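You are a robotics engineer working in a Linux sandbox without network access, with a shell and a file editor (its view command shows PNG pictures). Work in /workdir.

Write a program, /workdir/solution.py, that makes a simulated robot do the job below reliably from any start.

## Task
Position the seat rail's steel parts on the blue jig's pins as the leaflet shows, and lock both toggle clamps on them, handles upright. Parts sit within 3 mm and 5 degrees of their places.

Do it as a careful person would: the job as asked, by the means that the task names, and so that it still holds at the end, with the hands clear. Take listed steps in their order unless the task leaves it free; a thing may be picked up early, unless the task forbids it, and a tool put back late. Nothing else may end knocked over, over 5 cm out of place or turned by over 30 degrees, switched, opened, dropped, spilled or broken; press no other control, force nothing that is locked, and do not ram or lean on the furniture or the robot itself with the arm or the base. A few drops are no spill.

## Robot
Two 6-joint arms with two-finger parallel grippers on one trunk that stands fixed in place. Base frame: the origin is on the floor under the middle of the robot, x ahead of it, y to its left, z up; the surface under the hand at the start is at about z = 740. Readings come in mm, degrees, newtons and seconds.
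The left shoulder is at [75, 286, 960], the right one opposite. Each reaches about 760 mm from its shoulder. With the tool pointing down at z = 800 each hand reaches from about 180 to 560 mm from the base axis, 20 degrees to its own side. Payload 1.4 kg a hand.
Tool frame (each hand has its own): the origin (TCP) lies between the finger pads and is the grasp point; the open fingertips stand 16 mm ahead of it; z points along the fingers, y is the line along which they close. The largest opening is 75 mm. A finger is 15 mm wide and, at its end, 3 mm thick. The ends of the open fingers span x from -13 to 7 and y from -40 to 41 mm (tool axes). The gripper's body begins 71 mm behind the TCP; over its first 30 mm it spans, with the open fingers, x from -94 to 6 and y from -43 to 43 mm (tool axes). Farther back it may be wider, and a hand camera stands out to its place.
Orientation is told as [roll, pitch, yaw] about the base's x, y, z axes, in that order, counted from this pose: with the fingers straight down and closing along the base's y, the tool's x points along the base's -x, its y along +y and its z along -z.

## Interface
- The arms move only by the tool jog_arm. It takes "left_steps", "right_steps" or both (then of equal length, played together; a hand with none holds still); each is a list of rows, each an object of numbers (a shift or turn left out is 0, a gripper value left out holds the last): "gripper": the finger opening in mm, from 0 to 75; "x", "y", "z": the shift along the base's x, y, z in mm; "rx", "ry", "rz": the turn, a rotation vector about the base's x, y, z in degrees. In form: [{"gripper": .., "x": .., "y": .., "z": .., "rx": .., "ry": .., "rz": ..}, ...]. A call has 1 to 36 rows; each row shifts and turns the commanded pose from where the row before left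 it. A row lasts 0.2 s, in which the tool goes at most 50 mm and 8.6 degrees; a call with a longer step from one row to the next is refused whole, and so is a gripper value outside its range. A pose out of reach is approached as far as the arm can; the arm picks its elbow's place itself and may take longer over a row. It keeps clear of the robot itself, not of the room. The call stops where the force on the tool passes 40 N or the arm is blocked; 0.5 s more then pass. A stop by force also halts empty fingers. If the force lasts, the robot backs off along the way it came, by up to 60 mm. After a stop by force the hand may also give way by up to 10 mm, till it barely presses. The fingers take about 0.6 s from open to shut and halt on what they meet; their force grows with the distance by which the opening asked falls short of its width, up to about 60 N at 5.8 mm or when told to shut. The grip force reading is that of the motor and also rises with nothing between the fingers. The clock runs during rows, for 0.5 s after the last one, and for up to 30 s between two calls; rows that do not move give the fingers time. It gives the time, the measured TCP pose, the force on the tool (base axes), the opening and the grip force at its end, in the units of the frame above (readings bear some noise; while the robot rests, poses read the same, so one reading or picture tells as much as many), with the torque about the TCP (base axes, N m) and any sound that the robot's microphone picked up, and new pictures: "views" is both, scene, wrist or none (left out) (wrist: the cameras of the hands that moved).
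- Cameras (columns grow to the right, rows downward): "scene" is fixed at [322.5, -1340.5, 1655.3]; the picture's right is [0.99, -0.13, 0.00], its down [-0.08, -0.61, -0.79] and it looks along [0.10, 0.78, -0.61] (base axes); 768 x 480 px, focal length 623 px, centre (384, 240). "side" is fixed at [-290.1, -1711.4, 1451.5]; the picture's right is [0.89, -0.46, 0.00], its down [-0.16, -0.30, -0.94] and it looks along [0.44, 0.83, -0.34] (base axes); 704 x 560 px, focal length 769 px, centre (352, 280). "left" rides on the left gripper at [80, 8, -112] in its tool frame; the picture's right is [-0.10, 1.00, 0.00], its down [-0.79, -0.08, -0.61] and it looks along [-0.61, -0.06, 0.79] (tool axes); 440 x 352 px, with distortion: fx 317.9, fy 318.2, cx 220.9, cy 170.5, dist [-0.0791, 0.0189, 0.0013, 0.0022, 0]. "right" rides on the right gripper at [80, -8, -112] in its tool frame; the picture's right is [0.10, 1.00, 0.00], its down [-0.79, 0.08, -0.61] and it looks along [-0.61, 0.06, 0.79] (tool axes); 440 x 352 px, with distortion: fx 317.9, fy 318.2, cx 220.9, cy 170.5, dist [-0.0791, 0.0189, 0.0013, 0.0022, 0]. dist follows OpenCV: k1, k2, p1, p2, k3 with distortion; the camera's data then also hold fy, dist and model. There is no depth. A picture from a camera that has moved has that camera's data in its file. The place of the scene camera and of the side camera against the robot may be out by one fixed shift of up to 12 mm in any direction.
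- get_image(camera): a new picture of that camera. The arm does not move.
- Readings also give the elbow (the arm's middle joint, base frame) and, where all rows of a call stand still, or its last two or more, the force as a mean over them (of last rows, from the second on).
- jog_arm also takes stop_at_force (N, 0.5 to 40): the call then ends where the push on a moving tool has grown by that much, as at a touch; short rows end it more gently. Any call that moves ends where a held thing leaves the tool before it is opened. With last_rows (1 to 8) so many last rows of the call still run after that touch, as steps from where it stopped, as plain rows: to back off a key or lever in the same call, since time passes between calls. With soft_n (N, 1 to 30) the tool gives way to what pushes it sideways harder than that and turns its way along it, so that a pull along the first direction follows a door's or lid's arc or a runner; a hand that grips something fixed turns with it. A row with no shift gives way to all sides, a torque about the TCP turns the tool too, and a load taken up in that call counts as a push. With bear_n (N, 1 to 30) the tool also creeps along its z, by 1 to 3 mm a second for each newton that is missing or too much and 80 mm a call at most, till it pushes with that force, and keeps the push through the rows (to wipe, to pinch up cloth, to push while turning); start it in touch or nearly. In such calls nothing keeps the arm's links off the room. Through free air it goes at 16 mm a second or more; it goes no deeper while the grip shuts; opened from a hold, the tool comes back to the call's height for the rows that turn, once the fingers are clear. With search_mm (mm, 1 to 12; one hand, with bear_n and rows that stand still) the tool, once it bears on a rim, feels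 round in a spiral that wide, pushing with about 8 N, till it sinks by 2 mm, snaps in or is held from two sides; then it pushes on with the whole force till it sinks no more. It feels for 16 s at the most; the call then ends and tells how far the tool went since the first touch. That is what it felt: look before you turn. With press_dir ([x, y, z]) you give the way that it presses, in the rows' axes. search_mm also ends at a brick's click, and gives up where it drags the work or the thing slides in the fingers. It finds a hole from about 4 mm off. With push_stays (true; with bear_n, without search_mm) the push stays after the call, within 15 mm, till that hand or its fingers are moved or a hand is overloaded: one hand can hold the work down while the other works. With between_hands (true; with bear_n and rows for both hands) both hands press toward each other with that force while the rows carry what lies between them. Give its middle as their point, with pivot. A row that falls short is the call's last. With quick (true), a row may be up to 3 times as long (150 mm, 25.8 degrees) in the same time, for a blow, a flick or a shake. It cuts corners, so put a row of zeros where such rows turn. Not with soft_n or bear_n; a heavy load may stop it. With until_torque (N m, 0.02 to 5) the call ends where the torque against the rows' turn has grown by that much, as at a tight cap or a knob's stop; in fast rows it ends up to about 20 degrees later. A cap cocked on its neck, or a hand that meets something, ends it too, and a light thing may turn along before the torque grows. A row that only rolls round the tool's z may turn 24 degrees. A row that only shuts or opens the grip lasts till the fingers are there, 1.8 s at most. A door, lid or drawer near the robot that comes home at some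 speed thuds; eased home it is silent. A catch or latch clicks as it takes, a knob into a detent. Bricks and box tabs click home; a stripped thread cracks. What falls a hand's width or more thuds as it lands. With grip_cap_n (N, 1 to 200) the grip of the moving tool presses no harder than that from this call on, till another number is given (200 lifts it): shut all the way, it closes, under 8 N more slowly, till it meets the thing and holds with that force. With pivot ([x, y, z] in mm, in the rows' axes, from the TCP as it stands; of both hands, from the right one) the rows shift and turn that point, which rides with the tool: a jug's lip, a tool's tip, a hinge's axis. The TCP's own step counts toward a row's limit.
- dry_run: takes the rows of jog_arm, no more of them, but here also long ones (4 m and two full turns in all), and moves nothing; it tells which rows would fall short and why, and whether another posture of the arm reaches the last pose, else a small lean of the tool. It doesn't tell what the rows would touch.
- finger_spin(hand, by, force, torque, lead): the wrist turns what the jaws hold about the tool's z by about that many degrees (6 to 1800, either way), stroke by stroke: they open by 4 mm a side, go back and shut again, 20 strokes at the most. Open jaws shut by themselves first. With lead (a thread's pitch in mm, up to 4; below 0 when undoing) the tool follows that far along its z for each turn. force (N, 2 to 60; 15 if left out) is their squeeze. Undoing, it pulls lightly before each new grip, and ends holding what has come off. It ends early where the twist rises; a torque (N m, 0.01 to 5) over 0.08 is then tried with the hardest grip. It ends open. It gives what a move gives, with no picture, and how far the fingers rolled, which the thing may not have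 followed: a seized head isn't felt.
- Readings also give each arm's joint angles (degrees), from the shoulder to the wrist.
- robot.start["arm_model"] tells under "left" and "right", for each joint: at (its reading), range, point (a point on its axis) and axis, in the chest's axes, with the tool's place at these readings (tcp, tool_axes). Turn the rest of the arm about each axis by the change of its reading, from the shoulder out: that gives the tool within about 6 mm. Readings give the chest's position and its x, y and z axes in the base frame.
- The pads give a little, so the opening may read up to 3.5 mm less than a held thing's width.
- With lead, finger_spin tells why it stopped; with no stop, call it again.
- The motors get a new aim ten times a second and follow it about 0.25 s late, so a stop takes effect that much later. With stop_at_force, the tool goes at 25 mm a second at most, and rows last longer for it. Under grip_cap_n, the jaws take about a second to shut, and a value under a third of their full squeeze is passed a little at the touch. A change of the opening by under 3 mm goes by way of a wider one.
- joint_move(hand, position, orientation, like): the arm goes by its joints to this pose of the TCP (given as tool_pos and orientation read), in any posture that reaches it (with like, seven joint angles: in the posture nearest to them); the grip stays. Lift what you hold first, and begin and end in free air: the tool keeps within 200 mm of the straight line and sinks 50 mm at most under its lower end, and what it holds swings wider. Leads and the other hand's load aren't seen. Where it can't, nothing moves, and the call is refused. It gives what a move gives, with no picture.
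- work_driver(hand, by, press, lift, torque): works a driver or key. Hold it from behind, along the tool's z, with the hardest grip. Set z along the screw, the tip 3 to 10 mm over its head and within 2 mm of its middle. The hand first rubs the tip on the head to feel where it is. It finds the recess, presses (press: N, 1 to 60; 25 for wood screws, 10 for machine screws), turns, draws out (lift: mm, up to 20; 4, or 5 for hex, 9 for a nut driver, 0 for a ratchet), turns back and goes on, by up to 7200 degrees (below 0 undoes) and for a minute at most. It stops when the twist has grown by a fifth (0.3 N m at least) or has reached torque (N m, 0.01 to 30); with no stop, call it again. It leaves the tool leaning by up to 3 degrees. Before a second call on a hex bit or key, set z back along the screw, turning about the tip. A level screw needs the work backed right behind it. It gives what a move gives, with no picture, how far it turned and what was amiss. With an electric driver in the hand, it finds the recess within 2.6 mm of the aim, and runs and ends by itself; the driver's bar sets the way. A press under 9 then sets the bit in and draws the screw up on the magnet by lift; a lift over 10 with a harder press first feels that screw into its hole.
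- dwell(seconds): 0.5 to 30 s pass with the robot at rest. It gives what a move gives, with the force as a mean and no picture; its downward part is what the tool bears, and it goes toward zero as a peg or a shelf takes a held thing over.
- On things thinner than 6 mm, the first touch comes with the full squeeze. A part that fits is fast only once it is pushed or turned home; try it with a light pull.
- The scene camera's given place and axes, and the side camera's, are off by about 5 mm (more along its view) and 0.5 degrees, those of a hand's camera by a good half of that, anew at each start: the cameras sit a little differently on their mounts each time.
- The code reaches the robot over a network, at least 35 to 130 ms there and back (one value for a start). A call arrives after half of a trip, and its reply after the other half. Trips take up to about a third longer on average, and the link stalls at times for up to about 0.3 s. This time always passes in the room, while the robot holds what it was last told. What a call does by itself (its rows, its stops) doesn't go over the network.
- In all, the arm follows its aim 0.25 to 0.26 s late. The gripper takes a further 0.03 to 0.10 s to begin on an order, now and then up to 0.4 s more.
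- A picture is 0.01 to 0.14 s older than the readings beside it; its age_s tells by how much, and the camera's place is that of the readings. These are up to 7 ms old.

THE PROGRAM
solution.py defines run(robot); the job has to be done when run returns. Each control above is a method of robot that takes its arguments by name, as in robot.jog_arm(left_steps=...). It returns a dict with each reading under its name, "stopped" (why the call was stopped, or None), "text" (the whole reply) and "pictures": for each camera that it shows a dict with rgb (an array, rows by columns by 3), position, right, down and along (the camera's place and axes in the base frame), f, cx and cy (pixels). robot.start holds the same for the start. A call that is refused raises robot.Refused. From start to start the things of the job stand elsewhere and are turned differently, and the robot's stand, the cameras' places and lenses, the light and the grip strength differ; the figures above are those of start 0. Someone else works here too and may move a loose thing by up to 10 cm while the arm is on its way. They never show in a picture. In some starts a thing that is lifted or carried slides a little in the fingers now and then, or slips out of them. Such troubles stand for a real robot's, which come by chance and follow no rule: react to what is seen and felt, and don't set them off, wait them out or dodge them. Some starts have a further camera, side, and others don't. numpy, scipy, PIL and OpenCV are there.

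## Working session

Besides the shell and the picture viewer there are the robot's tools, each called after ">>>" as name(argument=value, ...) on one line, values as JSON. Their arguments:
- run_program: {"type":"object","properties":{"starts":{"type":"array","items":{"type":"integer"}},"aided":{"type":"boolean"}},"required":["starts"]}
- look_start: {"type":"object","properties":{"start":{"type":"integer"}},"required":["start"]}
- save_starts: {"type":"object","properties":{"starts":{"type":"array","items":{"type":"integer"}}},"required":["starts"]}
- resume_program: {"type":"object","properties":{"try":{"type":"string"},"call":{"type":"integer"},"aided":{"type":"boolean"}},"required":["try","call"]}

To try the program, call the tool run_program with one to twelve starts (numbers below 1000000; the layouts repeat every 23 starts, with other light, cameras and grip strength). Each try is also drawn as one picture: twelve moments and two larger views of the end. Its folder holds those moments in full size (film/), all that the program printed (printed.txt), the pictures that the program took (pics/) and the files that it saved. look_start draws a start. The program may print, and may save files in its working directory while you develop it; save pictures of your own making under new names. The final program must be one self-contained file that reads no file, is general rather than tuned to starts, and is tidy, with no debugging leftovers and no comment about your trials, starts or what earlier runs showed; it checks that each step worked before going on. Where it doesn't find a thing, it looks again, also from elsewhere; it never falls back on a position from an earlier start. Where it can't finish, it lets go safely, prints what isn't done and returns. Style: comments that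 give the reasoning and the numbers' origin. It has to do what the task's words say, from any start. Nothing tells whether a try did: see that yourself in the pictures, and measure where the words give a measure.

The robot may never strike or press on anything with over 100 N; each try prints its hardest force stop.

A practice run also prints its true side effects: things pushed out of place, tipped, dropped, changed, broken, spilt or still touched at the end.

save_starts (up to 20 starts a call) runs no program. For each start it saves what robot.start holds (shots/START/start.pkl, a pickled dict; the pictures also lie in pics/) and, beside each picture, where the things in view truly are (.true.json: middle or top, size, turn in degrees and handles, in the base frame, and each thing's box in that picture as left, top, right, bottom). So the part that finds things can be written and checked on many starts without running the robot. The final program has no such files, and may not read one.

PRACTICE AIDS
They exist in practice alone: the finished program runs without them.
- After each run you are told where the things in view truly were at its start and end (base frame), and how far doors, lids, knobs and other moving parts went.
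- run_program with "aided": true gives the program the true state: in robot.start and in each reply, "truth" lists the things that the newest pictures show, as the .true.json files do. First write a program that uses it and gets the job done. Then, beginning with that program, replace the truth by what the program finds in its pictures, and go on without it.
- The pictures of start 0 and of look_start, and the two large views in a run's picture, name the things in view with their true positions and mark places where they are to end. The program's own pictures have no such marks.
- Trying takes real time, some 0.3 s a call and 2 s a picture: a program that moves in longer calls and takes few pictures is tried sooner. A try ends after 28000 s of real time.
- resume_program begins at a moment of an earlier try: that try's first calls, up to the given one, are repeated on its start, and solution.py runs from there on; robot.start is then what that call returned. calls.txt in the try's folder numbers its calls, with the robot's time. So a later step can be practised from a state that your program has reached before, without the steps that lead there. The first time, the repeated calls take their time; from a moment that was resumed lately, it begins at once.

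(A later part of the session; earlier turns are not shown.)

>>> run_program(starts=[7,8,10,11,14,15,16,17], aided=true)

```text
start 7: the program ran to its end; ended at 861 s after 223 calls; force stops 1, the hardest at 40 N; side effects: none; picture: runs/019_start7/film.png
truly, at the start (base frame, mm): deep rail channel middle [338.0, 121.0, 753.0], turned 91.0 degrees; shallow closing panel middle [354.0, -471.0, 748.0], turned -96.0 degrees; dark bulkhead middle [399.0, -106.0, 751.0], turned -39.0 degrees; weld nut middle [677.0, -421.0, 745.0], turned -1.0 degrees; seat bracket middle [457.0, 56.0, 759.0], turned 4.0 degrees; dark bulkhead middle [472.0, 148.0, 751.0], turned -52.0 degrees; weld nut middle [441.0, -348.0, 745.0], turned -113.0 degrees; seat bracket middle [639.0, -483.0, 759.0], turned 82.0 degrees; belt bracket middle [390.0, -214.0, 757.0], turned -153.0 degrees; yellow toggle clamp arm middle [532.0, -359.0, 891.0], turned to 88.0 degrees (shut -3.0, open 91.0); red toggle clamp arm middle [532.0, -40.0, 891.0], turned to 88.0 degrees (shut -3.0, open 91.0); red toggle clamp middle [532.0, 24.0, 851.0], turned to 88.0 degrees (shut 0.0, open 88.0); yellow toggle clamp middle [532.0, -423.0, 851.0], turned to 88.0 degrees (shut 0.0, open 88.0)
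truly, at the end (base frame, mm): deep rail channel middle [532.0, -200.0, 787.0], turned 90.0 degrees; shallow closing panel middle [354.0, -471.0, 748.0], turned -96.0 degrees; dark bulkhead middle [532.0, -247.0, 787.0], turned -88.0 degrees; weld nut middle [677.0, -421.0, 745.0], turned -1.0 degrees; seat bracket middle [457.0, 56.0, 759.0], turned 4.0 degrees; dark bulkhead middle [532.0, -153.0, 787.0], turned 90.0 degrees; weld nut middle [532.0, -245.0, 782.0], turned -150.0 degrees; seat bracket middle [639.0, -483.0, 759.0], turned 82.0 degrees; belt bracket middle [390.0, -214.0, 757.0], turned -153.0 degrees; yellow toggle clamp arm middle [532.0, -359.0, 891.0], turned to 88.0 degrees (shut -3.0, open 91.0); yellow toggle clamp middle [532.0, -423.0, 851.0], turned to 88.0 degrees (shut 0.0, open 88.0)
truly, parts that move: yellow toggle clamp arm turns from -3 (shut) to 91 (open) degrees: 88 at the start, 88 to 88 on the way, 88 at the end; red toggle clamp arm turns from -3 (shut) to 91 (open) degrees: 88 at the start, 88 to 88 on the way, 88 at the end; red toggle clamp turns from 0 (shut) to 88 (open) degrees: 88 at the start, 88 to 88 on the way, 88 at the end; yellow toggle clamp turns from 0 (shut) to 88 (open) degrees: 88 at the start, 88 to 88 on the way, 88 at the end
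Trying again: the right arm won't come to rest at its aim
Trying again: the left arm won't come to rest at its aim
Trying again: the right arm has no clear way
Trying again: the right arm has no clear way
Trying again: the right arm won't come to rest at its aim
Trying again: the right arm has no clear way
Trying again: the right arm has no clear way
Trying again: the right arm has no clear way
Trying again: the right arm has no clear way
Trying again: stopped in row 4 (right hand): the force on the tool passed its limit at 40 N (the readings are from after the stop); the commanded pose is now the measured one
Trying again: the right arm has no clear way
Trying again: the right arm has no clear way
Trying again: the right arm has no clear way
Trying again: the right arm has no clear way
Trying again: the right arm has no clear way
Trying again: the right arm has no clear way
Trying again: the right arm has no clear way
Traceback (most recent call last):
  File "solution.py", line 2016, in work2
    try: work()
         ~~~~^^
  File "solution.py", line 1890, in work
    self.insist(lambda: self.load(kind), lambda: not self.room.vacant(kind))
    ~~~~~~~~~~~^^^^^^^^^^^^^^^^^^^^^^^^^^^^^^^^^^^^^^^^^^^^^^^^^^^^^^^^^^^^^
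  File "solution.py", line 1885, in insist
    raise TimeoutError("too many setbacks")
TimeoutError: too many setbacks

Giving up: too many setbacks
Not done: nut not in place, panel not in place, seat bracket not in place, seat bracket not in place, belt bracket not in place, clamp not locked, clamp not locked
END calls 223 clock 861 cpu 245 real 1373

start 8: the program ran to its end; ended at 704 s after 141 calls; force stops 1, the hardest at 40 N; side effects: rail bulkhead is still touched; picture: runs/019_start8/film.png
truly, at the start (base frame, mm): deep rail channel middle [404.0, 454.0, 753.0], turned -137.0 degrees; shallow closing panel middle [318.0, -213.0, 748.0], turned -66.0 degrees; dark bulkhead middle [320.0, 155.0, 751.0], turned -176.0 degrees; weld nut middle [378.0, 202.0, 745.0], turned -57.0 degrees; seat bracket middle [547.0, 294.0, 759.0], turned -83.0 degrees; dark bulkhead middle [604.0, -94.0, 751.0], turned -98.0 degrees; weld nut middle [328.0, 84.0, 745.0], turned 109.0 degrees; seat bracket middle [556.0, -380.0, 759.0], turned -53.0 degrees; belt bracket middle [566.0, -218.0, 757.0], turned -159.0 degrees; red toggle clamp arm middle [482.0, 210.0, 891.0], turned to 88.0 degrees (shut -3.0, open 91.0); red toggle clamp middle [482.0, 273.0, 851.0], turned to 88.0 degrees (shut 0.0, open 88.0); yellow toggle clamp middle [482.0, -173.0, 851.0], turned to 88.0 degrees (shut 0.0, open 88.0); yellow toggle clamp arm middle [482.0, -109.0, 891.0], turned to 88.0 degrees (shut -3.0, open 91.0)
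truly, at the end (base frame, mm): deep rail channel middle [482.0, 50.0, 787.0], turned -90.0 degrees; shallow closing panel middle [318.0, -213.0, 748.0], turned -66.0 degrees; dark bulkhead middle [482.0, 3.0, 787.0], turned -90.0 degrees; weld nut middle [378.0, 202.0, 745.0], turned -57.0 degrees; seat bracket middle [547.0, 294.0, 759.0], turned -83.0 degrees; dark bulkhead middle [603.0, -100.0, 787.0], turned -137.0 degrees; weld nut middle [328.0, 84.0, 745.0], turned 109.0 degrees; seat bracket middle [556.0, -380.0, 759.0], turned -53.0 degrees; belt bracket middle [566.0, -218.0, 757.0], turned -159.0 degrees; yellow toggle clamp middle [482.0, -173.0, 851.0], turned to 88.0 degrees (shut 0.0, open 88.0); yellow toggle clamp arm middle [482.0, -109.0, 891.0], turned to 88.0 degrees (shut -3.0, open 91.0); leaflet middle [725.0, 165.0, 873.0], turned -97.0 degrees; red toggle clamp middle [482.0, 273.0, 851.0], turned to 88.0 degrees (shut 0.0, open 88.0); red toggle clamp arm middle [482.0, 210.0, 891.0], turned to 88.0 degrees (shut -3.0, open 91.0)
truly, parts that move: red toggle clamp arm turns from -3 (shut) to 91 (open) degrees: 88 at the start, 88 to 88 on the way, 88 at the end; red toggle clamp turns from 0 (shut) to 88 (open) degrees: 88 at the start, 88 to 88 on the way, 88 at the end; yellow toggle clamp turns from 0 (shut) to 88 (open) degrees: 88 at the start, 88 to 88 on the way, 88 at the end; yellow toggle clamp arm turns from -3 (shut) to 91 (open) degrees: 88 at the start, 88 to 88 on the way, 88 at the end
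Trying again: the left arm has no clear way
Trying again: the left arm has no clear way
Trying again: the bulkhead lies otherwise than it seemed
Trying again: the right arm has no clear way
Trying again: the right arm has no clear way
Trying again: stopped in row 4 (right hand): the force on the tool passed its limit at 40 N (the readings are from after the stop); the commanded pose is now the measured one
Trying again: the right arm has no clear way
Trying again: the right arm has no clear way
Trying again: the right arm has no clear way
Trying again: the right arm has no clear way
Trying again: the right arm has no clear way
Trying again: the right arm has no clear way
Trying again: the right arm has no clear way
Trying again: the right arm has no clear way
Trying again: the right arm has no clear way
Trying again: the right arm has no clear way
Trying again: the right arm has no clear way
Traceback (most recent call last):
  File "solution.py", line 2016, in work2
    try: work()
         ~~~~^^
  File "solution.py", line 1890, in work
    self.insist(lambda: self.load(kind), lambda: not self.room.vacant(kind))
    ~~~~~~~~~~~^^^^^^^^^^^^^^^^^^^^^^^^^^^^^^^^^^^^^^^^^^^^^^^^^^^^^^^^^^^^^
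  File "solution.py", line 1885, in insist
    raise TimeoutError("too many setbacks")
TimeoutError: too many setbacks

Giving up: too many setbacks
Trying again: the right arm has no clear way
Trying again: the right arm has no clear way
Trying again: the right arm has no clear way
Trying again: the right arm has no clear way
Trying again: the right arm has no clear way
Trying again: the right arm has no clear way
Trying again: the right arm has no clear way
Trying again: the right arm has no clear way
Trying again: the right arm has no clear way
Trying again: the right arm has no clear way
Trying again: the right arm has no clear way
Trying again: the right arm has no clear way
Trying again: the right arm has no clear way
Trying again: the right arm has no clear way
Trying again: the right arm has no clear way
Trying again: the right arm has no clear way
Giving up: too many setbacks
Not done: bulkhead not in place, nut not in place, nut not in place, panel not in place, seat bracket not in place, seat bracket not in place, belt bracket not in place, clamp not locked, clamp not locked
END calls 141 clock 663 cpu 455 real 1392

start 10: the program ran to its end; ended at 1384 s after 438 calls; force stops 0; side effects: none; picture: runs/019_start10/film.png
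truly, at the start (base frame, mm): deep rail channel middle [358.0, 92.0, 753.0], turned 75.0 degrees; shallow closing panel middle [286.0, -630.0, 748.0], turned 85.0 degrees; dark bulkhead middle [274.0, -382.0, 751.0], turned -86.0 degrees; weld nut middle [203.0, -7.0, 745.0], turned -28.0 degrees; seat bracket middle [617.0, -13.0, 759.0], turned 42.0 degrees; dark bulkhead middle [284.0, -241.0, 751.0], turned 48.0 degrees; weld nut middle [201.0, -197.0, 745.0], turned -141.0 degrees; seat bracket middle [392.0, -548.0, 759.0], turned 116.0 degrees; belt bracket middle [268.0, -165.0, 757.0], turned -166.0 degrees; yellow toggle clamp arm middle [432.0, -409.0, 891.0], turned to 88.0 degrees (shut -3.0, open 91.0); yellow toggle clamp middle [432.0, -473.0, 851.0], turned to 88.0 degrees (shut 0.0, open 88.0); red toggle clamp arm middle [432.0, -90.0, 891.0], turned to 88.0 degrees (shut -3.0, open 91.0); red toggle clamp middle [432.0, -27.0, 851.0], turned to 88.0 degrees (shut 0.0, open 88.0)
truly, at the end (base frame, mm): deep rail channel middle [432.0, -250.0, 787.0], turned -90.0 degrees; shallow closing panel middle [300.0, -649.0, 748.0], turned 89.0 degrees; dark bulkhead middle [432.0, -297.0, 787.0], turned -90.0 degrees; weld nut middle [432.0, -205.0, 782.0], turned 150.0 degrees; seat bracket middle [617.0, -13.0, 759.0], turned 42.0 degrees; dark bulkhead middle [432.0, -202.0, 787.0], turned 90.0 degrees; weld nut middle [432.0, -295.0, 782.0], turned -33.0 degrees; seat bracket middle [392.0, -548.0, 759.0], turned 116.0 degrees; belt bracket middle [268.0, -165.0, 757.0], turned -166.0 degrees; yellow toggle clamp arm middle [432.0, -409.0, 891.0], turned to 88.0 degrees (shut -3.0, open 91.0); yellow toggle clamp middle [432.0, -473.0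, 851.0], turned to 88.0 degrees (shut 0.0, open 88.0); red toggle clamp arm middle [432.0, -90.0, 891.0], turned to 88.0 degrees (shut -3.0, open 91.0)
truly, parts that move: yellow toggle clamp arm turns from -3 (shut) to 91 (open) degrees: 88 at the start, 88 to 88 on the way, 88 at the end; yellow toggle clamp turns from 0 (shut) to 88 (open) degrees: 88 at the start, 88 to 88 on the way, 88 at the end; red toggle clamp arm turns from -3 (shut) to 91 (open) degrees: 88 at the start, 88 to 88 on the way, 88 at the end; red toggle clamp turns from 0 (shut) to 88 (open) degrees: 88 at the start, 88 to 88 on the way, 88 at the end
Trying again: stopped in row 6 (right hand): the held thing left the tool; the commanded pose is now the measured one
Trying again: stopped in row 6 (right hand): the held thing left the tool; the commanded pose is now the measured one
Trying again: stopped in row 6 (right hand): the held thing left the tool; the commanded pose is now the measured one
Trying again: stopped in row 6 (right hand): the held thing left the tool; the commanded pose is now the measured one
Trying again: the right arm won't come to rest at its aim
Trying again: stopped in row 6 (right hand): the held thing left the tool; the commanded pose is now the measured one
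Trying again: stopped in row 6 (right hand): the held thing left the tool; the commanded pose is now the measured one
Trying again: stopped in row 6 (right hand): the held thing left the tool; the commanded pose is now the measured one
Trying again: stopped in row 6 (right hand): the held thing left the tool; the commanded pose is now the measured one
Trying again: stopped in row 6 (right hand): the held thing left the tool; the commanded pose is now the measured one
Trying again: the right arm won't come to rest at its aim
Trying again: stopped in row 6 (right hand): the held thing left the tool; the commanded pose is now the measured one
Trying again: stopped in row 6 (right hand): the held thing left the tool; the commanded pose is now the measured one
Trying again: stopped in row 6 (right hand): the held thing left the tool; the commanded pose is now the measured one
Trying again: stopped in row 6 (right hand): the held thing left the tool; the commanded pose is now the measured one
Trying again: stopped in row 6 (right hand): the held thing left the tool; the commanded pose is now the measured one
Traceback (most recent call last):
  File "solution.py", line 2016, in work2
    try: work()
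         ~~~~^^
  File "solution.py", line 1890, in work
    self.insist(lambda: self.load(kind), lambda: not self.room.vacant(kind))
    ~~~~~~~~~~~^^^^^^^^^^^^^^^^^^^^^^^^^^^^^^^^^^^^^^^^^^^^^^^^^^^^^^^^^^^^^
  File "solution.py", line 1885, in insist
    raise TimeoutError("too many setbacks")
TimeoutError: too many setbacks

Giving up: too many setbacks
Not done: panel not in place, seat bracket not in place, seat bracket not in place, belt bracket not in place, clamp not locked, clamp not locked
END calls 438 clock 1384 cpu 297 real 2087

start 11: the program ran to its end; ended at 1390 s after 411 calls; force stops 0; side effects: none; picture: runs/019_start11/film.png
truly, at the start (base frame, mm): deep rail channel middle [380.0, 66.0, 753.0], turned 95.0 degrees; shallow closing panel middle [425.0, -539.0, 748.0], turned 99.0 degrees; dark bulkhead middle [496.0, 72.0, 751.0], turned -108.0 degrees; weld nut middle [570.0, 47.0, 745.0], turned 77.0 degrees; seat bracket middle [541.0, 162.0, 759.0], turned -140.0 degrees; dark bulkhead middle [336.0, -165.0, 751.0], turned 26.0 degrees; weld nut middle [417.0, -177.0, 745.0], turned 81.0 degrees; seat bracket middle [545.0, -551.0, 759.0], turned -57.0 degrees; belt bracket middle [413.0, -251.0, 757.0], turned 41.0 degrees; yellow toggle clamp middle [532.0, -423.0, 851.0], turned to 88.0 degrees (shut 0.0, open 88.0); yellow toggle clamp arm middle [532.0, -359.0, 891.0], turned to 88.0 degrees (shut -3.0, open 91.0)
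truly, at the end (base frame, mm): deep rail channel middle [532.0, -200.0, 787.0], turned 90.0 degrees; shallow closing panel middle [532.0, -200.0, 808.0], turned 90.0 degrees; dark bulkhead middle [532.0, -247.0, 787.0], turned -90.0 degrees; weld nut middle [532.0, -155.0, 782.0], turned 30.0 degrees; seat bracket middle [532.0, -106.0, 824.0], turned 90.0 degrees; dark bulkhead middle [532.0, -153.0, 787.0], turned 90.0 degrees; weld nut middle [532.0, -245.0, 782.0], turned -150.0 degrees; seat bracket middle [532.0, -294.0, 824.0], turned -90.0 degrees; belt bracket middle [532.0, -200.0, 822.0], turned -90.0 degrees; yellow toggle clamp middle [532.0, -364.0, 906.0], turned to -0.0 degrees (shut 0.0, open 88.0); yellow toggle clamp arm middle [532.0, -322.0, 843.0], turned to -0.6 degrees (shut -3.0, open 91.0)
truly, parts that move: yellow toggle clamp turns from 0 (shut) to 88 (open) degrees: 88 at the start, -0 to 88 on the way, -0 at the end; yellow toggle clamp arm turns from -3 (shut) to 91 (open) degrees: 88 at the start, -0.6 to 88 on the way, -0.6 at the end; red toggle clamp arm turns from -3 (shut) to 91 (open) degrees: 88 at the start, -0.6 to 88 on the way, -0.6 at the end; red toggle clamp turns from 0 (shut) to 88 (open) degrees: 88 at the start, -0 to 88 on the way, -0 at the end
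Trying again: the channel isn't where it was
Trying again: the channel isn't where it was
Trying again: the panel doesn't go down
All parts are on their pins and both clamps are locked.
END calls 411 clock 1390 cpu 276 real 2411

start 14: the program ran to its end; ended at 1286 s after 371 calls; force stops 0; side effects: none; picture: runs/019_start14/film.png
truly, at the start (base frame, mm): deep rail channel middle [312.0, 46.0, 753.0], turned 98.0 degrees; shallow closing panel middle [334.0, -542.0, 748.0], turned 78.0 degrees; dark bulkhead middle [297.0, -158.0, 751.0], turned 96.0 degrees; weld nut middle [331.0, -227.0, 745.0], turned -83.0 degrees; seat bracket middle [576.0, 29.0, 759.0], turned -39.0 degrees; dark bulkhead middle [364.0, -152.0, 751.0], turned 6.0 degrees; weld nut middle [490.0, 10.0, 745.0], turned 124.0 degrees; seat bracket middle [519.0, -636.0, 759.0], turned -93.0 degrees; belt bracket middle [346.0, -292.0, 757.0], turned -121.0 degrees; yellow toggle clamp arm middle [482.0, -409.0, 891.0], turned to 88.0 degrees (shut -3.0, open 91.0); red toggle clamp middle [482.0, -27.0, 851.0], turned to 88.0 degrees (shut 0.0, open 88.0); red toggle clamp arm middle [482.0, -91.0, 891.0], turned to 88.0 degrees (shut -3.0, open 91.0); yellow toggle clamp middle [482.0, -473.0, 851.0], turned to 88.0 degrees (shut 0.0, open 88.0)
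truly, at the end (base frame, mm): deep rail channel middle [482.0, -250.0, 787.0], turned 90.0 degrees; shallow closing panel middle [482.0, -250.0, 808.0], turned 90.0 degrees; dark bulkhead middle [482.0, -202.0, 787.0], turned 91.0 degrees; weld nut middle [482.0, -205.0, 782.0], turned 151.0 degrees; seat bracket middle [482.0, -156.0, 824.0], turned 90.0 degrees; dark bulkhead middle [482.0, -298.0, 787.0], turned -92.0 degrees; seat bracket middle [482.0, -344.0, 824.0], turned -90.0 degrees; belt bracket middle [482.0, -250.0, 822.0], turned 90.0 degrees; yellow toggle clamp middle [482.0, -414.0, 906.0], turned to -0.0 degrees (shut 0.0, open 88.0); yellow toggle clamp arm middle [482.0, -372.0, 843.0], turned to -0.6 degrees (shut -3.0, open 91.0); red toggle clamp arm middle [482.0, -128.0, 843.0], turned to -0.6 degrees (shut -3.0, open 91.0); red toggle clamp middle [482.0, -86.0, 906.0], turned to -0.0 degrees (shut 0.0, open 88.0)
truly, parts that move: yellow toggle clamp arm turns from -3 (shut) to 91 (open) degrees: 88 at the start, -0.6 to 88 on the way, -0.6 at the end; red toggle clamp turns from 0 (shut) to 88 (open) degrees: 88 at the start, -0 to 88 on the way, -0 at the end; red toggle clamp arm turns from -3 (shut) to 91 (open) degrees: 88 at the start, -0.6 to 88 on the way, -0.6 at the end; yellow toggle clamp turns from 0 (shut) to 88 (open) degrees: 88 at the start, -0 to 88 on the way, -0 at the end
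Trying again: the right arm won't come to rest at its aim
All parts are on their pins and both clamps are locked.
END calls 371 clock 1286 cpu 276 real 2232

start 15: the program ran to its end; ended at 1107 s after 336 calls; force stops 0; side effects: none; picture: runs/019_start15/film.png
truly, at the start (base frame, mm): deep rail channel middle [316.0, 59.0, 753.0], turned -92.0 degrees; shallow closing panel middle [324.0, -494.0, 748.0], turned -82.0 degrees; dark bulkhead middle [340.0, -134.0, 751.0], turned -58.0 degrees; weld nut middle [438.0, 41.0, 745.0], turned 97.0 degrees; seat bracket middle [501.0, 199.0, 759.0], turned 133.0 degrees; dark bulkhead middle [417.0, 116.0, 751.0], turned -124.0 degrees; weld nut middle [233.0, 25.0, 745.0], turned -144.0 degrees; seat bracket middle [452.0, -535.0, 759.0], turned -77.0 degrees; belt bracket middle [343.0, -300.0, 757.0], turned 74.0 degrees; yellow toggle clamp arm middle [482.0, -359.0, 891.0], turned to 88.0 degrees (shut -3.0, open 91.0); red toggle clamp arm middle [482.0, -41.0, 891.0], turned to 88.0 degrees (shut -3.0, open 91.0); yellow toggle clamp middle [482.0, -423.0, 851.0], turned to 88.0 degrees (shut 0.0, open 88.0); red toggle clamp middle [482.0, 23.0, 851.0], turned to 88.0 degrees (shut 0.0, open 88.0)
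truly, at the end (base frame, mm): deep rail channel middle [482.0, -200.0, 787.0], turned 90.0 degrees; shallow closing panel middle [372.0, -304.0, 748.0], turned -102.0 degrees; dark bulkhead middle [482.0, -247.0, 787.0], turned -89.0 degrees; weld nut middle [482.0, -155.0, 782.0], turned 30.0 degrees; seat bracket middle [501.0, 199.0, 759.0], turned 133.0 degrees; dark bulkhead middle [482.0, -153.0, 787.0], turned 90.0 degrees; weld nut middle [482.0, -245.0, 782.0], turned 154.0 degrees; seat bracket middle [413.0, -441.0, 759.0], turned -85.0 degrees; belt bracket middle [282.0, -357.0, 757.0], turned 54.0 degrees; yellow toggle clamp arm middle [482.0, -359.0, 891.0], turned to 88.0 degrees (shut -3.0, open 91.0); yellow toggle clamp middle [482.0, -423.0, 851.0], turned to 88.0 degrees (shut 0.0, open 88.0); red toggle clamp arm middle [482.0, -41.0, 891.0], turned to 88.0 degrees (shut -3.0, open 91.0)
truly, parts that move: yellow toggle clamp arm turns from -3 (shut) to 91 (open) degrees: 88 at the start, 88 to 88 on the way, 88 at the end; red toggle clamp arm turns from -3 (shut) to 91 (open) degrees: 88 at the start, 88 to 88 on the way, 88 at the end; yellow toggle clamp turns from 0 (shut) to 88 (open) degrees: 88 at the start, 88 to 88 on the way, 88 at the end; red toggle clamp turns from 0 (shut) to 88 (open) degrees: 88 at the start, 88 to 88 on the way, 88 at the end
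Trying again: the right arm won't come to rest at its aim
Trying again: the right arm won't come to rest at its aim
Trying again: the right arm won't come to rest at its aim
Trying again: the right arm won't come to rest at its aim
Trying again: the right arm won't come to rest at its aim
Trying again: the right arm won't come to rest at its aim
Trying again: the right arm won't come to rest at its aim
Trying again: stopped in row 15 (right hand): the held thing left the tool; the commanded pose is now the measured one
ookouts(wanted, hands, max(map(self.margin, hands)) + 5)[:3]:
                      ~~~~~~~~~~~~~~~~~~~~~^^^^^^^^^^^^^^^^^^^^^^^^^^^^^^^^^^^^^^^^^^^^^^^^^
  File "solution.py", line 1528, in lookouts
    point = cells[RANDOM.choice(len(cells), p=wanted / wanted.sum())]
                  ~~~~~~~~~~~~~^^^^^^^^^^^^^^^^^^^^^^^^^^^^^^^^^^^^^
  File "numpy/random/_generator.pyx", line 864, in numpy.random._generator.Generator.choice
ValueError: a must be a positive integer unless no samples are taken

Giving up: a must be a positive integer unless no samples are taken
Not done: panel not in place, seat bracket not in place, seat bracket not in place, belt bracket not in place, clamp not locked, clamp not locked
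END calls 336 clock 1107 cpu 244 real 1724

start 16: the program ran to its end; ended at 1530 s after 452 calls; force stops 0; side effects: none; picture: runs/019_start16/film.png
truly, at the start (base frame, mm): deep rail channel middle [375.0, 223.0, 753.0], turned 109.0 degrees; shallow closing panel middle [379.0, -346.0, 748.0], turned 108.0 degrees; dark bulkhead middle [296.0, 15.0, 751.0], turned -75.0 degrees; weld nut middle [312.0, -76.0, 745.0], turned -110.0 degrees; seat bracket middle [731.0, 113.0, 759.0], turned -113.0 degrees; dark bulkhead middle [411.0, -45.0, 751.0], turned 178.0 degrees; weld nut middle [429.0, 42.0, 745.0], turned -172.0 degrees; seat bracket middle [538.0, -398.0, 759.0], turned -31.0 degrees; belt bracket middle [360.0, -140.0, 757.0], turned -180.0 degrees; red toggle clamp arm middle [532.0, 60.0, 891.0], turned to 88.0 degrees (shut -3.0, open 91.0); red toggle clamp middle [532.0, 124.0, 851.0], turned to 88.0 degrees (shut 0.0, open 88.0); yellow toggle clamp arm middle [532.0, -259.0, 891.0], turned to 88.0 degrees (shut -3.0, open 91.0); yellow toggle clamp middle [532.0, -323.0, 851.0], turned to 88.0 degrees (shut 0.0, open 88.0)
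truly, at the end (base frame, mm): deep rail channel middle [532.0, -100.0, 787.0], turned -90.0 degrees; shallow closing panel middle [532.0, -100.0, 808.0], turned -90.0 degrees; dark bulkhead middle [532.0, -147.0, 787.0], turned -90.0 degrees; weld nut middle [532.0, -145.0, 782.0], turned -27.0 degrees; seat bracket middle [532.0, -6.0, 824.0], turned 90.0 degrees; dark bulkhead middle [532.0, -52.0, 787.0], turned 89.0 degrees; weld nut middle [532.0, -55.0, 782.0], turned 150.0 degrees; seat bracket middle [532.0, -193.0, 824.0], turned -90.0 degrees; belt bracket middle [532.0, -100.0, 822.0], turned -89.0 degrees; yellow toggle clamp middle [532.0, -264.0, 906.0], turned to -0.0 degrees (shut 0.0, open 88.0); yellow toggle clamp arm middle [532.0, -222.0, 843.0], turned to -0.6 degrees (shut -3.0, open 91.0); red toggle clamp middle [532.0, 64.0, 906.0], turned to -0.0 degrees (shut 0.0, open 88.0)
truly, parts that move: red toggle clamp arm turns from -3 (shut) to 91 (open) degrees: 88 at the start, -0.6 to 88 on the way, -0.6 at the end; red toggle clamp turns from 0 (shut) to 88 (open) degrees: 88 at the start, -0 to 88 on the way, -0 at the end; yellow toggle clamp arm turns from -3 (shut) to 91 (open) degrees: 88 at the start, -0.6 to 88 on the way, -0.6 at the end; yellow toggle clamp turns from 0 (shut) to 88 (open) degrees: 88 at the start, -0 to 88 on the way, -0 at the end
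Trying again: the channel doesn't go down
Trying again: the channel doesn't go down
Trying again: the left arm won't come to rest at its aim
Trying again: the belt bracket isn't where it was
All parts are on their pins and both clamps are locked.
END calls 452 clock 1530 cpu 294 real 2547

start 17: the program ran to its end; ended at 1355 s after 409 calls; force stops 0; side effects: none; picture: runs/019_start17/film.png
truly, at the start (base frame, mm): deep rail channel middle [350.0, 172.0, 753.0], turned -79.0 degrees; shallow closing panel middle [282.0, -442.0, 748.0], turned -103.0 degrees; dark bulkhead middle [362.0, -7.0, 751.0], turned 18.0 degrees; weld nut middle [254.0, -275.0, 745.0], turned 107.0 degrees; seat bracket middle [541.0, 155.0, 759.0], turned -105.0 degrees; dark bulkhead middle [249.0, -198.0, 751.0], turned -19.0 degrees; weld nut middle [354.0, -163.0, 745.0], turned 125.0 degrees; seat bracket middle [401.0, -438.0, 759.0], turned 2.0 degrees; belt bracket middle [370.0, -87.0, 757.0], turned -96.0 degrees; red toggle clamp arm middle [482.0, 10.0, 891.0], turned to 88.0 degrees (shut -3.0, open 91.0); yellow toggle clamp arm middle [482.0, -309.0, 891.0], turned to 88.0 degrees (shut -3.0, open 91.0); red toggle clamp middle [482.0, 73.0, 851.0], turned to 88.0 degrees (shut 0.0, open 88.0); yellow toggle clamp middle [482.0, -373.0, 851.0], turned to 88.0 degrees (shut 0.0, open 88.0)
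truly, at the end (base frame, mm): deep rail channel middle [482.0, -150.0, 787.0], turned 90.0 degrees; shallow closing panel middle [482.0, -150.0, 808.0], turned -90.0 degrees; dark bulkhead middle [482.0, -102.0, 787.0], turned 89.0 degrees; seat bracket middle [482.0, -243.0, 824.0], turned -90.0 degrees; seat bracket middle [482.0, -56.0, 824.0], turned 90.0 degrees; belt bracket middle [482.0, -150.0, 822.0], turned -90.0 degrees; yellow toggle clamp middle [482.0, -314.0, 906.0], turned to -0.0 degrees (shut 0.0, open 88.0); yellow toggle clamp arm middle [482.0, -272.0, 843.0], turned to -0.6 degrees (shut -3.0, open 91.0)
truly, parts that move: red toggle clamp arm turns from -3 (shut) to 91 (open) degrees: 88 at the start, -0.6 to 88 on the way, -0.6 at the end; yellow toggle clamp arm turns from -3 (shut) to 91 (open) degrees: 88 at the start, -0.6 to 88 on the way, -0.6 at the end; red toggle clamp turns from 0 (shut) to 88 (open) degrees: 88 at the start, -0 to 88 on the way, -0 at the end; yellow toggle clamp turns from 0 (shut) to 88 (open) degrees: 88 at the start, -0 to 88 on the way, -0 at the end
Trying again: the bulkhead sits in the fingers otherwise than planned
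All parts are on their pins and both clamps are locked.
END calls 409 clock 1355 cpu 264 real 2367
```

```bash
cd /workdir; W=190 dev/lg 019_start7 155 215 "look_at|survey|XX" | head -90
```

```text
[156] travel right [518 -137.7 870.6] q[20 42 72 45 95 20.] off[0.2 0.2 0 0.2 -0.1 0.2]
[157] look right: jig q0.67 sh0.2 s3; bulkh* q0.75 sh0.6 s1 e[-4 -5.2 -0.2] -0d tilt1/0
[158] nudge shake off [0 0.3 -0.6 0.2 -0.1 -0.1] dp [1.6 1.1 0.4] F[-0.5 1 0.1]
[158] settle tol 3.0 miss [2 0.4] 
[159] slide miss [1.8 -0.2 -0 -0 -0.1 -0.1] F[0.1 -0.3 0.1]
[160] look right: jig q0.74 sh0.2 s3; bulkh* q0.77 sh0.6 s1 e[-4.4 -5.2 -0.5] -0d tilt0/1
[161] nudge shake off [0.2 0.1 0.9 -0.9 0 0.1] dp [-1.8 1.6 -4.2] F[1.4 0.3 -1.3]
[162] nudge shake off [-0.2 -0.5 -0.2 0.6 -0.1 -0 ] dp [-0.2 -1.3 4.2] F[-1.7 -0.2 -0.4]
[163] nudge shake off [0.3 0 0.1 -0.1 0.1 0.2] dp [-0.9 2.1 -0.8] F[-0.7 -0.7 -0.5]
[163] settle tol 1.1 miss [0.9 -0.8] 
[164] nudge shake off [-0.1 -0.2 0 -0.3 -0 0 ] dp [1.5 -0.1 1.6] F[-1.2 0.1 -0.7]
[164] press tol 3.5 miss [1.7 1.5]
[165] nudge shake off [-0.1 0.1 -0.2 -0.1 -0.1 -0.1] dp [1 0 0.] F[1.3 1.1 -0.8]
[165] press tol 3.5 miss [1.1 -0 ]
[166] nudge shake off [-0.1 -0.1 -0 -0 -0.1 0 ] dp [0.5 0 1 ] F[1.5 1 -0.8]
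[166] press tol 1.0 miss [0.5 0.9]
[167] grip 8.6 -> 7.9 0.1N
[168] slide miss [0.3 -0.1 1.6 0 0.1 -0 ] F[-1.8 -0.8 -0.7]
[169] travel right [476.9 -153.6 877.7] q[20 32 87 40 95 21.] off[-0.1 0 0.5 -0.4 -0 0.1]
[170] look right: jig q0.71 sh0.3 s1; bulkh q0.76 sh0.6 s1 e[-5.6 -4.8 -0.2] -0d tilt0/0
[170] seated True bulkhead [0 0 0 0 0 0.]
[170] next_move [434.8 -352.2 740 ] -> 9.1 nut right grip(w19 pitch30) jig[0 -45 37.2]@0
[170] pick nut right grip(w19 pitch30)
[171] travel right [387.4 -385.4 825.2] q[-21 15 125 21 63 -54.] off[0.3 -0.2 0.7 -0.5 0.7 0.3]
[172] look right: jig q0.73 sh0.4 s0; nut q0.86 sh1.0 s0 e[-6.2 -4.3 -0.2] 0d tilt0/0
[173] travel right [428.9 -359 795.7] q[-15 24 122 12 65 -46.] off[0.1 -0.1 -0.1 -0.1 0.4 0.3]
[174] look right: jig q0.71 sh0.4 s1
[175] nudge shake off [-0 -0.4 0.5 -0.2 0.4 -0.1] dp [-1.5 -0.9 0.2] F[-0.4 -0.2 0.7]
[175] settle tol 2.0 miss [1.8 0.2] 
[176] slide miss [1.6 0.6 -0.1 0.2 0.1 -0.2] F[-1 0 -0.5]
[177] nudge shake off [-0.1 0 0.1 -0.2 -0.1 -0.1] dp [-0.1 -0.6 -0.2] F[0.1 -0.6 -1.2]
[177] settle tol 1.6 miss [0.3 -0.3] 
[178] grip 0 -> 17.8 53.2N
[179] slide miss [-0.3 -1.2 -0.6 0.2 -0.1 0 ] F[1.9 -1 -0.8]
[180] look right: jig q0.73 sh0.4 s2; nut* q0.85 sh0.6 s2 e[-6.7 -5.4 0.1] -1d tilt2/0
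[180] put nut right jig[0 -45 37.2]@0
[181] travel right [518.8 -252.2 866.8] q[7 30 95 25 91 7.] off[-0.3 -0.1 0.2 -0.2 -0.4 -0.1]
[182] look right: jig q0.78 sh0.1 s1; nut* q0.81 sh0.6 s0 e[-7.2 -5.3 0.7] -1d tilt0/2
[183] nudge shake off [-0.1 0.2 0 0.1 -0 0 ] dp [-0.7 -0.6 -1.5] F[-0.7 -1.2 -0.5]
[183] settle tol 3.0 miss [1 -1.4] 
[184] slide miss [-1 0 0.1 -0.1 -0 0 ] F[0.2 -0.8 -0.2]
[185] look right: jig q0.77 sh0.2 s1; nut* q0.69 sh0.6 s0 e[-6.8 -5 0 ] -1d tilt0/2
[186] nudge shake off [-0.1 0.2 -0.1 0.1 -0.1 -0 ] dp [0.2 -0.7 -0.9] F[1.7 -0.1 0 ]
[186] settle tol 1.1 miss [0.4 -0.9] 
[187] nudge shake off [-0.1 -0.2 -0.2 0.1 -0.3 -0.2] dp [1.3 0.3 2.2] F[0.3 0.1 0.6]
[187] press tol 3.5 miss [1.5 2.2]
[188] nudge shake off [-0 -0.3 0.1 0.2 -0.2 -0 ] dp [-0.8 0.3 1.5] F[-1 0.9 -0.9]
[189] nudge shake off [-0.1 -0.4 -0.3 0.9 -0.2 0 ] dp [-0.6 0.1 3.3] F[0.1 -0.9 1.5]
[189] press tol 1.0 miss [0.7 0.3]
[190] grip 26 -> 25.8 0.0N
[191] slide miss [-0.7 0.4 1 -0.1 -0.1 0 ] F[0.3 0.3 -0.2]
[192] travel right [477.8 -249.3 880.8] q[7 26 95 37 90 8.] off[0 0 0.1 -0.3 -0 0.1]
[193] look right: jig q0.76 sh0.3 s1; nut q0.82 sh0.7 s0 e[-5.8 -5.1 -0 ] -0d tilt0/0
[193] seated True nut [0 0 0 0 0 0.]
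[193] next_move [670.4 -426.2 740.1] -> 22.5 nut right grip(w19 pitch40) table[479.9 -535.3 740 ]@58
[193] pick nut right grip(w19 pitch40)
[194] travel right [615.3 -447.9 836.2] q[-18 64 40 50 71 -29.] off[-0.1 0.9 -2.1 0.7 0 -0.1]
[195] look right: nut q0.87 sh1.0 s1 e[-6.6 -5.2 0 ] -1d tilt0/0
[195] ROUTE None 18.0
[195] ROUTE None 9.0
[195] travel SETBACK the right arm has no clear way
[195] pick SETBACK the right arm has no clear way
[195] back_off
[195] next_move [670.4 -426.2 740.2] -> 24.5 nut right grip(w19 pitch40) table[479.9 -535.3 740 ]@58
[195] pick nut right grip(w19 pitch40)
[196] travel right [609 -441.7 852.3] q[-16 64 38 53 77 -25.] off[0.1 -0.8 0.2 -0.5 0 0.3]
[197] look right: nut q0.84 sh1.0 s1 e[-6.5 -5.3 0.1] -1d tilt0/0
[197] ROUTE None 18.0
[197] ROUTE None 9.0
[197] travel SETBACK the right arm has no clear way
[197] pick SETBACK the right arm has no clear way
[197] back_off
[197] next_move [670.6 -426.3 740.3] -> 26.5 nut right grip(w19 pitch40) table[479.9 -535.3 740 ]@58
[197] pick nut right grip(w19 pitch40)
[198] travel right [589.3 -465 846.5] q[-21 59 47 50 66 -38.] off[0 0.4 0.1 -0.2 0.7 0.5]
[199] look right: jig q0.66 sh0.0 s2; nut q0.88 sh1.0 s1 e[-6.3 -5.3 0.1] -1d tilt0/0
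[200] travel right [662.9 -431.7 797.3] q[-17 73 35 38 61 -36.] off[0.2 -0.8 1.1 -1 0.3 0.2]
[201] look right: 
[202] nudge shake off [0.1 -1.7 0.9 -0.2 0.3 -0 ] dp [1.7 -0.2 12.3] F[-4 1.4 -0.6]
[203] nudge shake off [0.1 -0.5 0.8 -0.8 -0 0.2] dp [1 0.5 1.7] F[-0.3 0.9 -0.4]
[203] settle tol 2.0 miss [1.2 1.7] 
[204] slide miss [2.4 1.1 2.7 -0.3 0.1 0.1] F[-4.9 2.5 0.3]
[205] nudge shake off [0.1 0.3 -2.3 0.8 -0.3 -0.2] dp [5.8 -0.3 9.1] F[-4.2 1.3 0.7]
[206] nudge shake off [-0.1 0.9 -1.5 0.5 -0.2 -0.1] dp [2 -1.3 -0.6] F[-3.5 0.1 -0.1]
[207] nudge shake off [0 1.1 -1.6 0.2 -0.3 -0 ] dp [3.1 0.4 -1.4] F[2.4 -1.5 2.3]
[207] settle SETBACK the right arm won't come to rest at its aim
[207] pick SETBACK the right arm won't come to rest at its aim
[207] back_off
[208] nudge off [-0 0.7 -1.6 0.6 -0.1 0 ] dp [2.5 -0.9 1.9] F[2.9 -0.3 0.4]
[209] nudge off [-0.1 1.1 -1.1 1 -0.3 -0.1] dp [-2.6 0.4 -6.7] F[4.5 -0.7 0.1]
```

```bash
cd /workdir; W=190 dev/lg 019_start8 25 141 "look_at|survey|nudge|slide|settle|press" | uniq | head -100
```

```text
[25] travel right [320.3 -495.7 940.8] q[-44 11 100 61 62 -80.] off[-0 0.3 0.5 0.3 0.3 -0.3]
[26] look right: jig q0.73 sh0.6 s4; panel q0.67 sh0.7 s4 e[-17.6 1.7 0 ] -0d tilt0/0
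[27] travel right [266 -412.6 980.2] q[-33 -4 107 81 70 -107.] off[-0.2 0.2 0.2 -0.1 -0.3 -0.4]
[28] look right: jig q0.70 sh0.9 s0
[28] next_move [388.4 456.1 739.7] -> 9.7 channel left grip(w-43 pitch-0) table[377.5 461.8 740 ]@28
[28] pick channel left grip(w-43 pitch-0)
[29] travel right [222.9 -374.4 1043.6] q[-25 -9 98 86 90 0.] off[-0.2 -0.2 0.2 -0 -0.2 0 ]
[30] travel left [377.4 442.1 864.3] q[-26 33 89 57 90 20.] off[0.3 0.2 0.2 -0 -0 0.1]
[31] look left: chann q0.77 sh0.8 s2 e[-15.6 2.1 -0.4] 0d tilt0/0
[32] travel left [386.1 453.7 796.7] q[-27 41 91 47 90 19.] off[0.2 0.7 -0.2 0.5 0.1 0 ]
[33] look left: 
[38] grip 75 -> 41.5 0.0N
[40] look left: chann* q0.80 sh0.3 s0 e[-17.3 1.7 -0.1] 0d tilt0/1
[40] put channel left table[377.5 461.8 740 ]@28
[41] travel left [377.7 463.4 797.5] q[-20 33 106 40 90 -79.] off[-0.2 0.5 -0.4 0.1 -0.1 0 ]
[42] look left: chann* q0.80 sh0.3 s5 e[-16.1 2.6 0.2] -1d tilt0/0
[46] grip 36 -> 35.7 0.2N
[48] travel left [370.8 474.8 872.7] q[-22 25 100 53 90 -81.] off[0.1 -0.2 -0.1 -0 -0 -0.1]
[49] look left: jig q0.73 sh0.1 s1; chann q0.87 sh0.7 s1 e[-15.1 2.3 -0.1] 0d tilt0/0
[49] next_move [376.9 461.3 740 ] -> 2.9 channel left grip(w-43 pitch-0) jig[0 0 34.]@0
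[49] pick channel left grip(w-43 pitch-0)
[50] travel left [381.9 443.8 863.8] q[-31 25 101 53 89 90.] off[0.3 0.1 0.5 0.1 -0.1 -0.1]
[51] look left: chann q0.82 sh0.8 s0 e[-15.1 2.3 -0.1] 0d tilt0/0
[52] travel left [375.3 457 800 ] q[-34 32 107 40 90 87.] off[0.3 -0.3 0.5 0.2 -0.1 0.1]
[53] look left: 
[57] grip 75 -> 41.9 0.0N
[59] look left: chann* q0.81 sh0.3 s0 e[-14.8 2.3 0.2] 0d tilt1/1
[59] put channel left jig[0 0 34.]@0
[59] ROUTE None 18.0
[59] ROUTE None 9.0
[59] travel SETBACK the left arm has no clear way
[59] put SETBACK the left arm has no clear way
[59] back_off
[60] look left: chann* q0.81 sh0.3 s0 e[-14.8 2.3 0.1] 0d tilt1/1
[60] put channel left jig[0 0 34.]@0
[60] ROUTE None 18.0
[60] ROUTE None 9.0
[60] travel SETBACK the left arm has no clear way
[60] put SETBACK the left arm has no clear way
[60] back_off
[61] look left: chann* q0.80 sh0.3 s1 e[-14.8 2.3 -0 ] -1d tilt1/1
[61] put channel left jig[0 0 34.]@0
[61] ROUTE None 18.0
[63] travel left [464.6 52.8 864.3] q[35 64 32 83 89 -52.] off[-0.1 0.6 0.6 -0.6 -0.2 -0 ] (2 calls, cpu 30.0)
[64] look left: chann* q0.79 sh0.3 s3 e[-15.8 0.8 1 ] -0d tilt1/1
[67] look left: chann* q0.80 sh0.3 s2 e[-16.3 1.1 -0.2] -0d tilt0/0
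[75] grip 36 -> 36.2 0.1N
[77] travel left [413.3 53.5 882 ] q[34 33 84 46 100 36.] off[-0 -0 0.3 0.2 -0.2 -0.3]
[78] look left: jig q0.76 sh0.3 s2; chann q0.71 sh0.9 s1 e[-16.4 1.9 -0.2] -0d tilt0/0
[78] seated True channel [0 0 0 0 0 0.]
[78] next_move [305.7 157.1 739.9] -> 2.6 bulkhead left grip(w1.6 pitch20) jig[0 45 35.6]@0
[78] pick bulkhead left grip(w1.6 pitch20)
[79] travel left [291.4 209.4 845.6] q[17 3 133 35 70 -65.] off[-0.1 -0.4 0.6 -0.1 -0 -0 ]
[80] look left: jig q0.81 sh0.2 s1; bulkh q0.81 sh1.0 s1 e[-16.5 1.9 0.1] -1d tilt0/0
[81] travel left [284.4 163.8 799.1] q[27 11 137 20 72 -55.] off[-0 0.1 0.3 -0 0.1 -0.1]
[82] look left: jig q0.84 sh0.3 s2
[86] grip 0 -> 1.2 54.8N
[88] look left: jig q0.82 sh0.3 s1; bulkh* q0.75 sh0.6 s1 e[-15.6 2 -0.5] -1d tilt0/0
[88] put bulkhead left jig[0 45 35.6]@0
[89] travel left [463.4 -12.4 875.1] q[38 54 49 60 100 39.] off[-0.2 0.3 -0.8 0 -0.1 -0.2]
[90] look left: jig q0.68 sh0.2 s3; bulkh* q0.78 sh0.6 s3 e[-15.9 2.2 -1.2] -0d tilt1/0
[95] look left: jig q0.72 sh0.2 s2; bulkh* q0.74 sh0.6 s2 e[-15.8 2.3 -0.6] -0d tilt1/0
[100] grip 8.6 -> 7.9 0.1N
[102] travel left [415.1 0.8 880.7] q[40 41 70 52 101 41.] off[-0.1 -0.5 0.8 -0.3 -0.2 -0.1]
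[103] look left: jig q0.71 sh0.3 s0; bulkh q0.63 sh0.6 s1 e[-16.7 1.2 -0.2] -1d tilt0/0
[103] seated True bulkhead [0 0 0 0 0 0.]
[103] next_move [587.5 -89.9 739.8] -> 20.9 bulkhead right grip(w1.6 pitch16 askew[4 -1 27.] way[0 0.1 1 ]) table[360 4.2 740 ]@-106 (0 calls, cpu 16.9)
[103] pick bulkhead right grip(w1.6 pitch16 askew[4 -1 27.] way[0 0.1 1 ])
[104] travel left [225 383.6 1044.9] q[-25 -9 98 86 90 0.] off[0.7 -0.1 -0.3 -0.2 0.3 0.6]
[105] travel right [538.7 -89.3 852.9] q[21 64 31 70 95 49.] off[0 2.2 -1 0.5 -0.2 0.1]
[106] look right: bulkh q0.75 sh1.0 s2 e[-16.6 1.7 -0.1] -1d tilt0/0
[106] pick SETBACK the bulkhead lies otherwise than it seemed
[106] back_off
[106] next_move [587.7 -90 739.7] -> 23.1 bulkhead right grip(w1.6 pitch-4 askew[1 1 39.] way[0 0.1 1 ]) table[338.4 -20.8 740 ]@-20 (0 calls, cpu 15.2)
[106] pick bulkhead right grip(w1.6 pitch-4 askew[1 1 39.] way[0 0.1 1 ])
[107] travel right [570.1 -139.5 945.5] q[23 53 35 76 96 -103.] off[0.1 -0.4 1.8 -1.2 -0 -0.1]
[108] look right: jig q0.66 sh0.3 s1; bulkh q0.74 sh1.0 s3 e[-16.6 1.7 -0.1] -1d tilt0/0
[108] ROUTE None 18.0
[108] ROUTE None 9.0
[108] travel SETBACK the right arm has no clear way
[108] pick SETBACK the right arm has no clear way
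[108] back_off
[108] next_move [587.7 -90.1 739.7] -> 27.2 bulkhead right grip(w1.6 pitch15 askew[1 -1 23.] way[0.5 -0.1 0.8]) table[362.4 -55.2 740 ]@-95 (0 calls, cpu 15.1)
[108] pick bulkhead right grip(w1.6 pitch15 askew[1 -1 23.] way[0.5 -0.1 0.8])
[109] travel right [543.9 -86.7 843.2] q[22 66 29 68 98 51.] off[-0 0.9 0.4 -0.4 0 0.1]
[110] look right: jig q0.79 sh0.0 s12; bulkh q0.69 sh1.0 s1 e[-16.5 1.6 -0.1] -1d tilt0/0
[110] ROUTE None 18.0
[110] ROUTE None 9.0
[110] travel SETBACK the right arm has no clear way
[110] pick SETBACK the right arm has no clear way
[110] back_off
[110] next_move [587.8 -90.2 739.7] -> 25.0 bulkhead right grip(w1.6 pitch7 askew[11 2 40.] way[0.1 0.1 1 ]) table[340.9 -86.4 740 ]@-26 (0 calls, cpu 13.5)
[110] pick bulkhead right grip(w1.6 pitch7 askew[11 2 40.] way[0.1 0.1 1 ])
[112] travel right [584.2 -172.4 847.1] q[11 55 53 59 66 -108.] off[0.1 0.3 0.5 -0.1 0.4 0 ]
[113] look right: jig q0.66 sh0.6 s5; bulkh q0.75 sh1.0 s1 e[-16.6 1.5 -0.2] -1d tilt0/0
[114] travel right [586 -114.2 807.9] q[21 73 29 70 82 -108.] off[0 0 -2 0.9 -0.1 0.1]
[115] look right: jig q0.55 sh0.2 s33
[116] !! stopped in row 4 (right hand): the force on the tool passed its limit at 40 N (the readings are from after the stop); the commanded pose is now the measured one | stops so far: 1, t
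[116] pick SETBACK stopped in row 4 (right hand): the force on the tool passed its limit at 40 N (the readings are from after the stop); the commanded pose is now the measured one
[116] back_off
```

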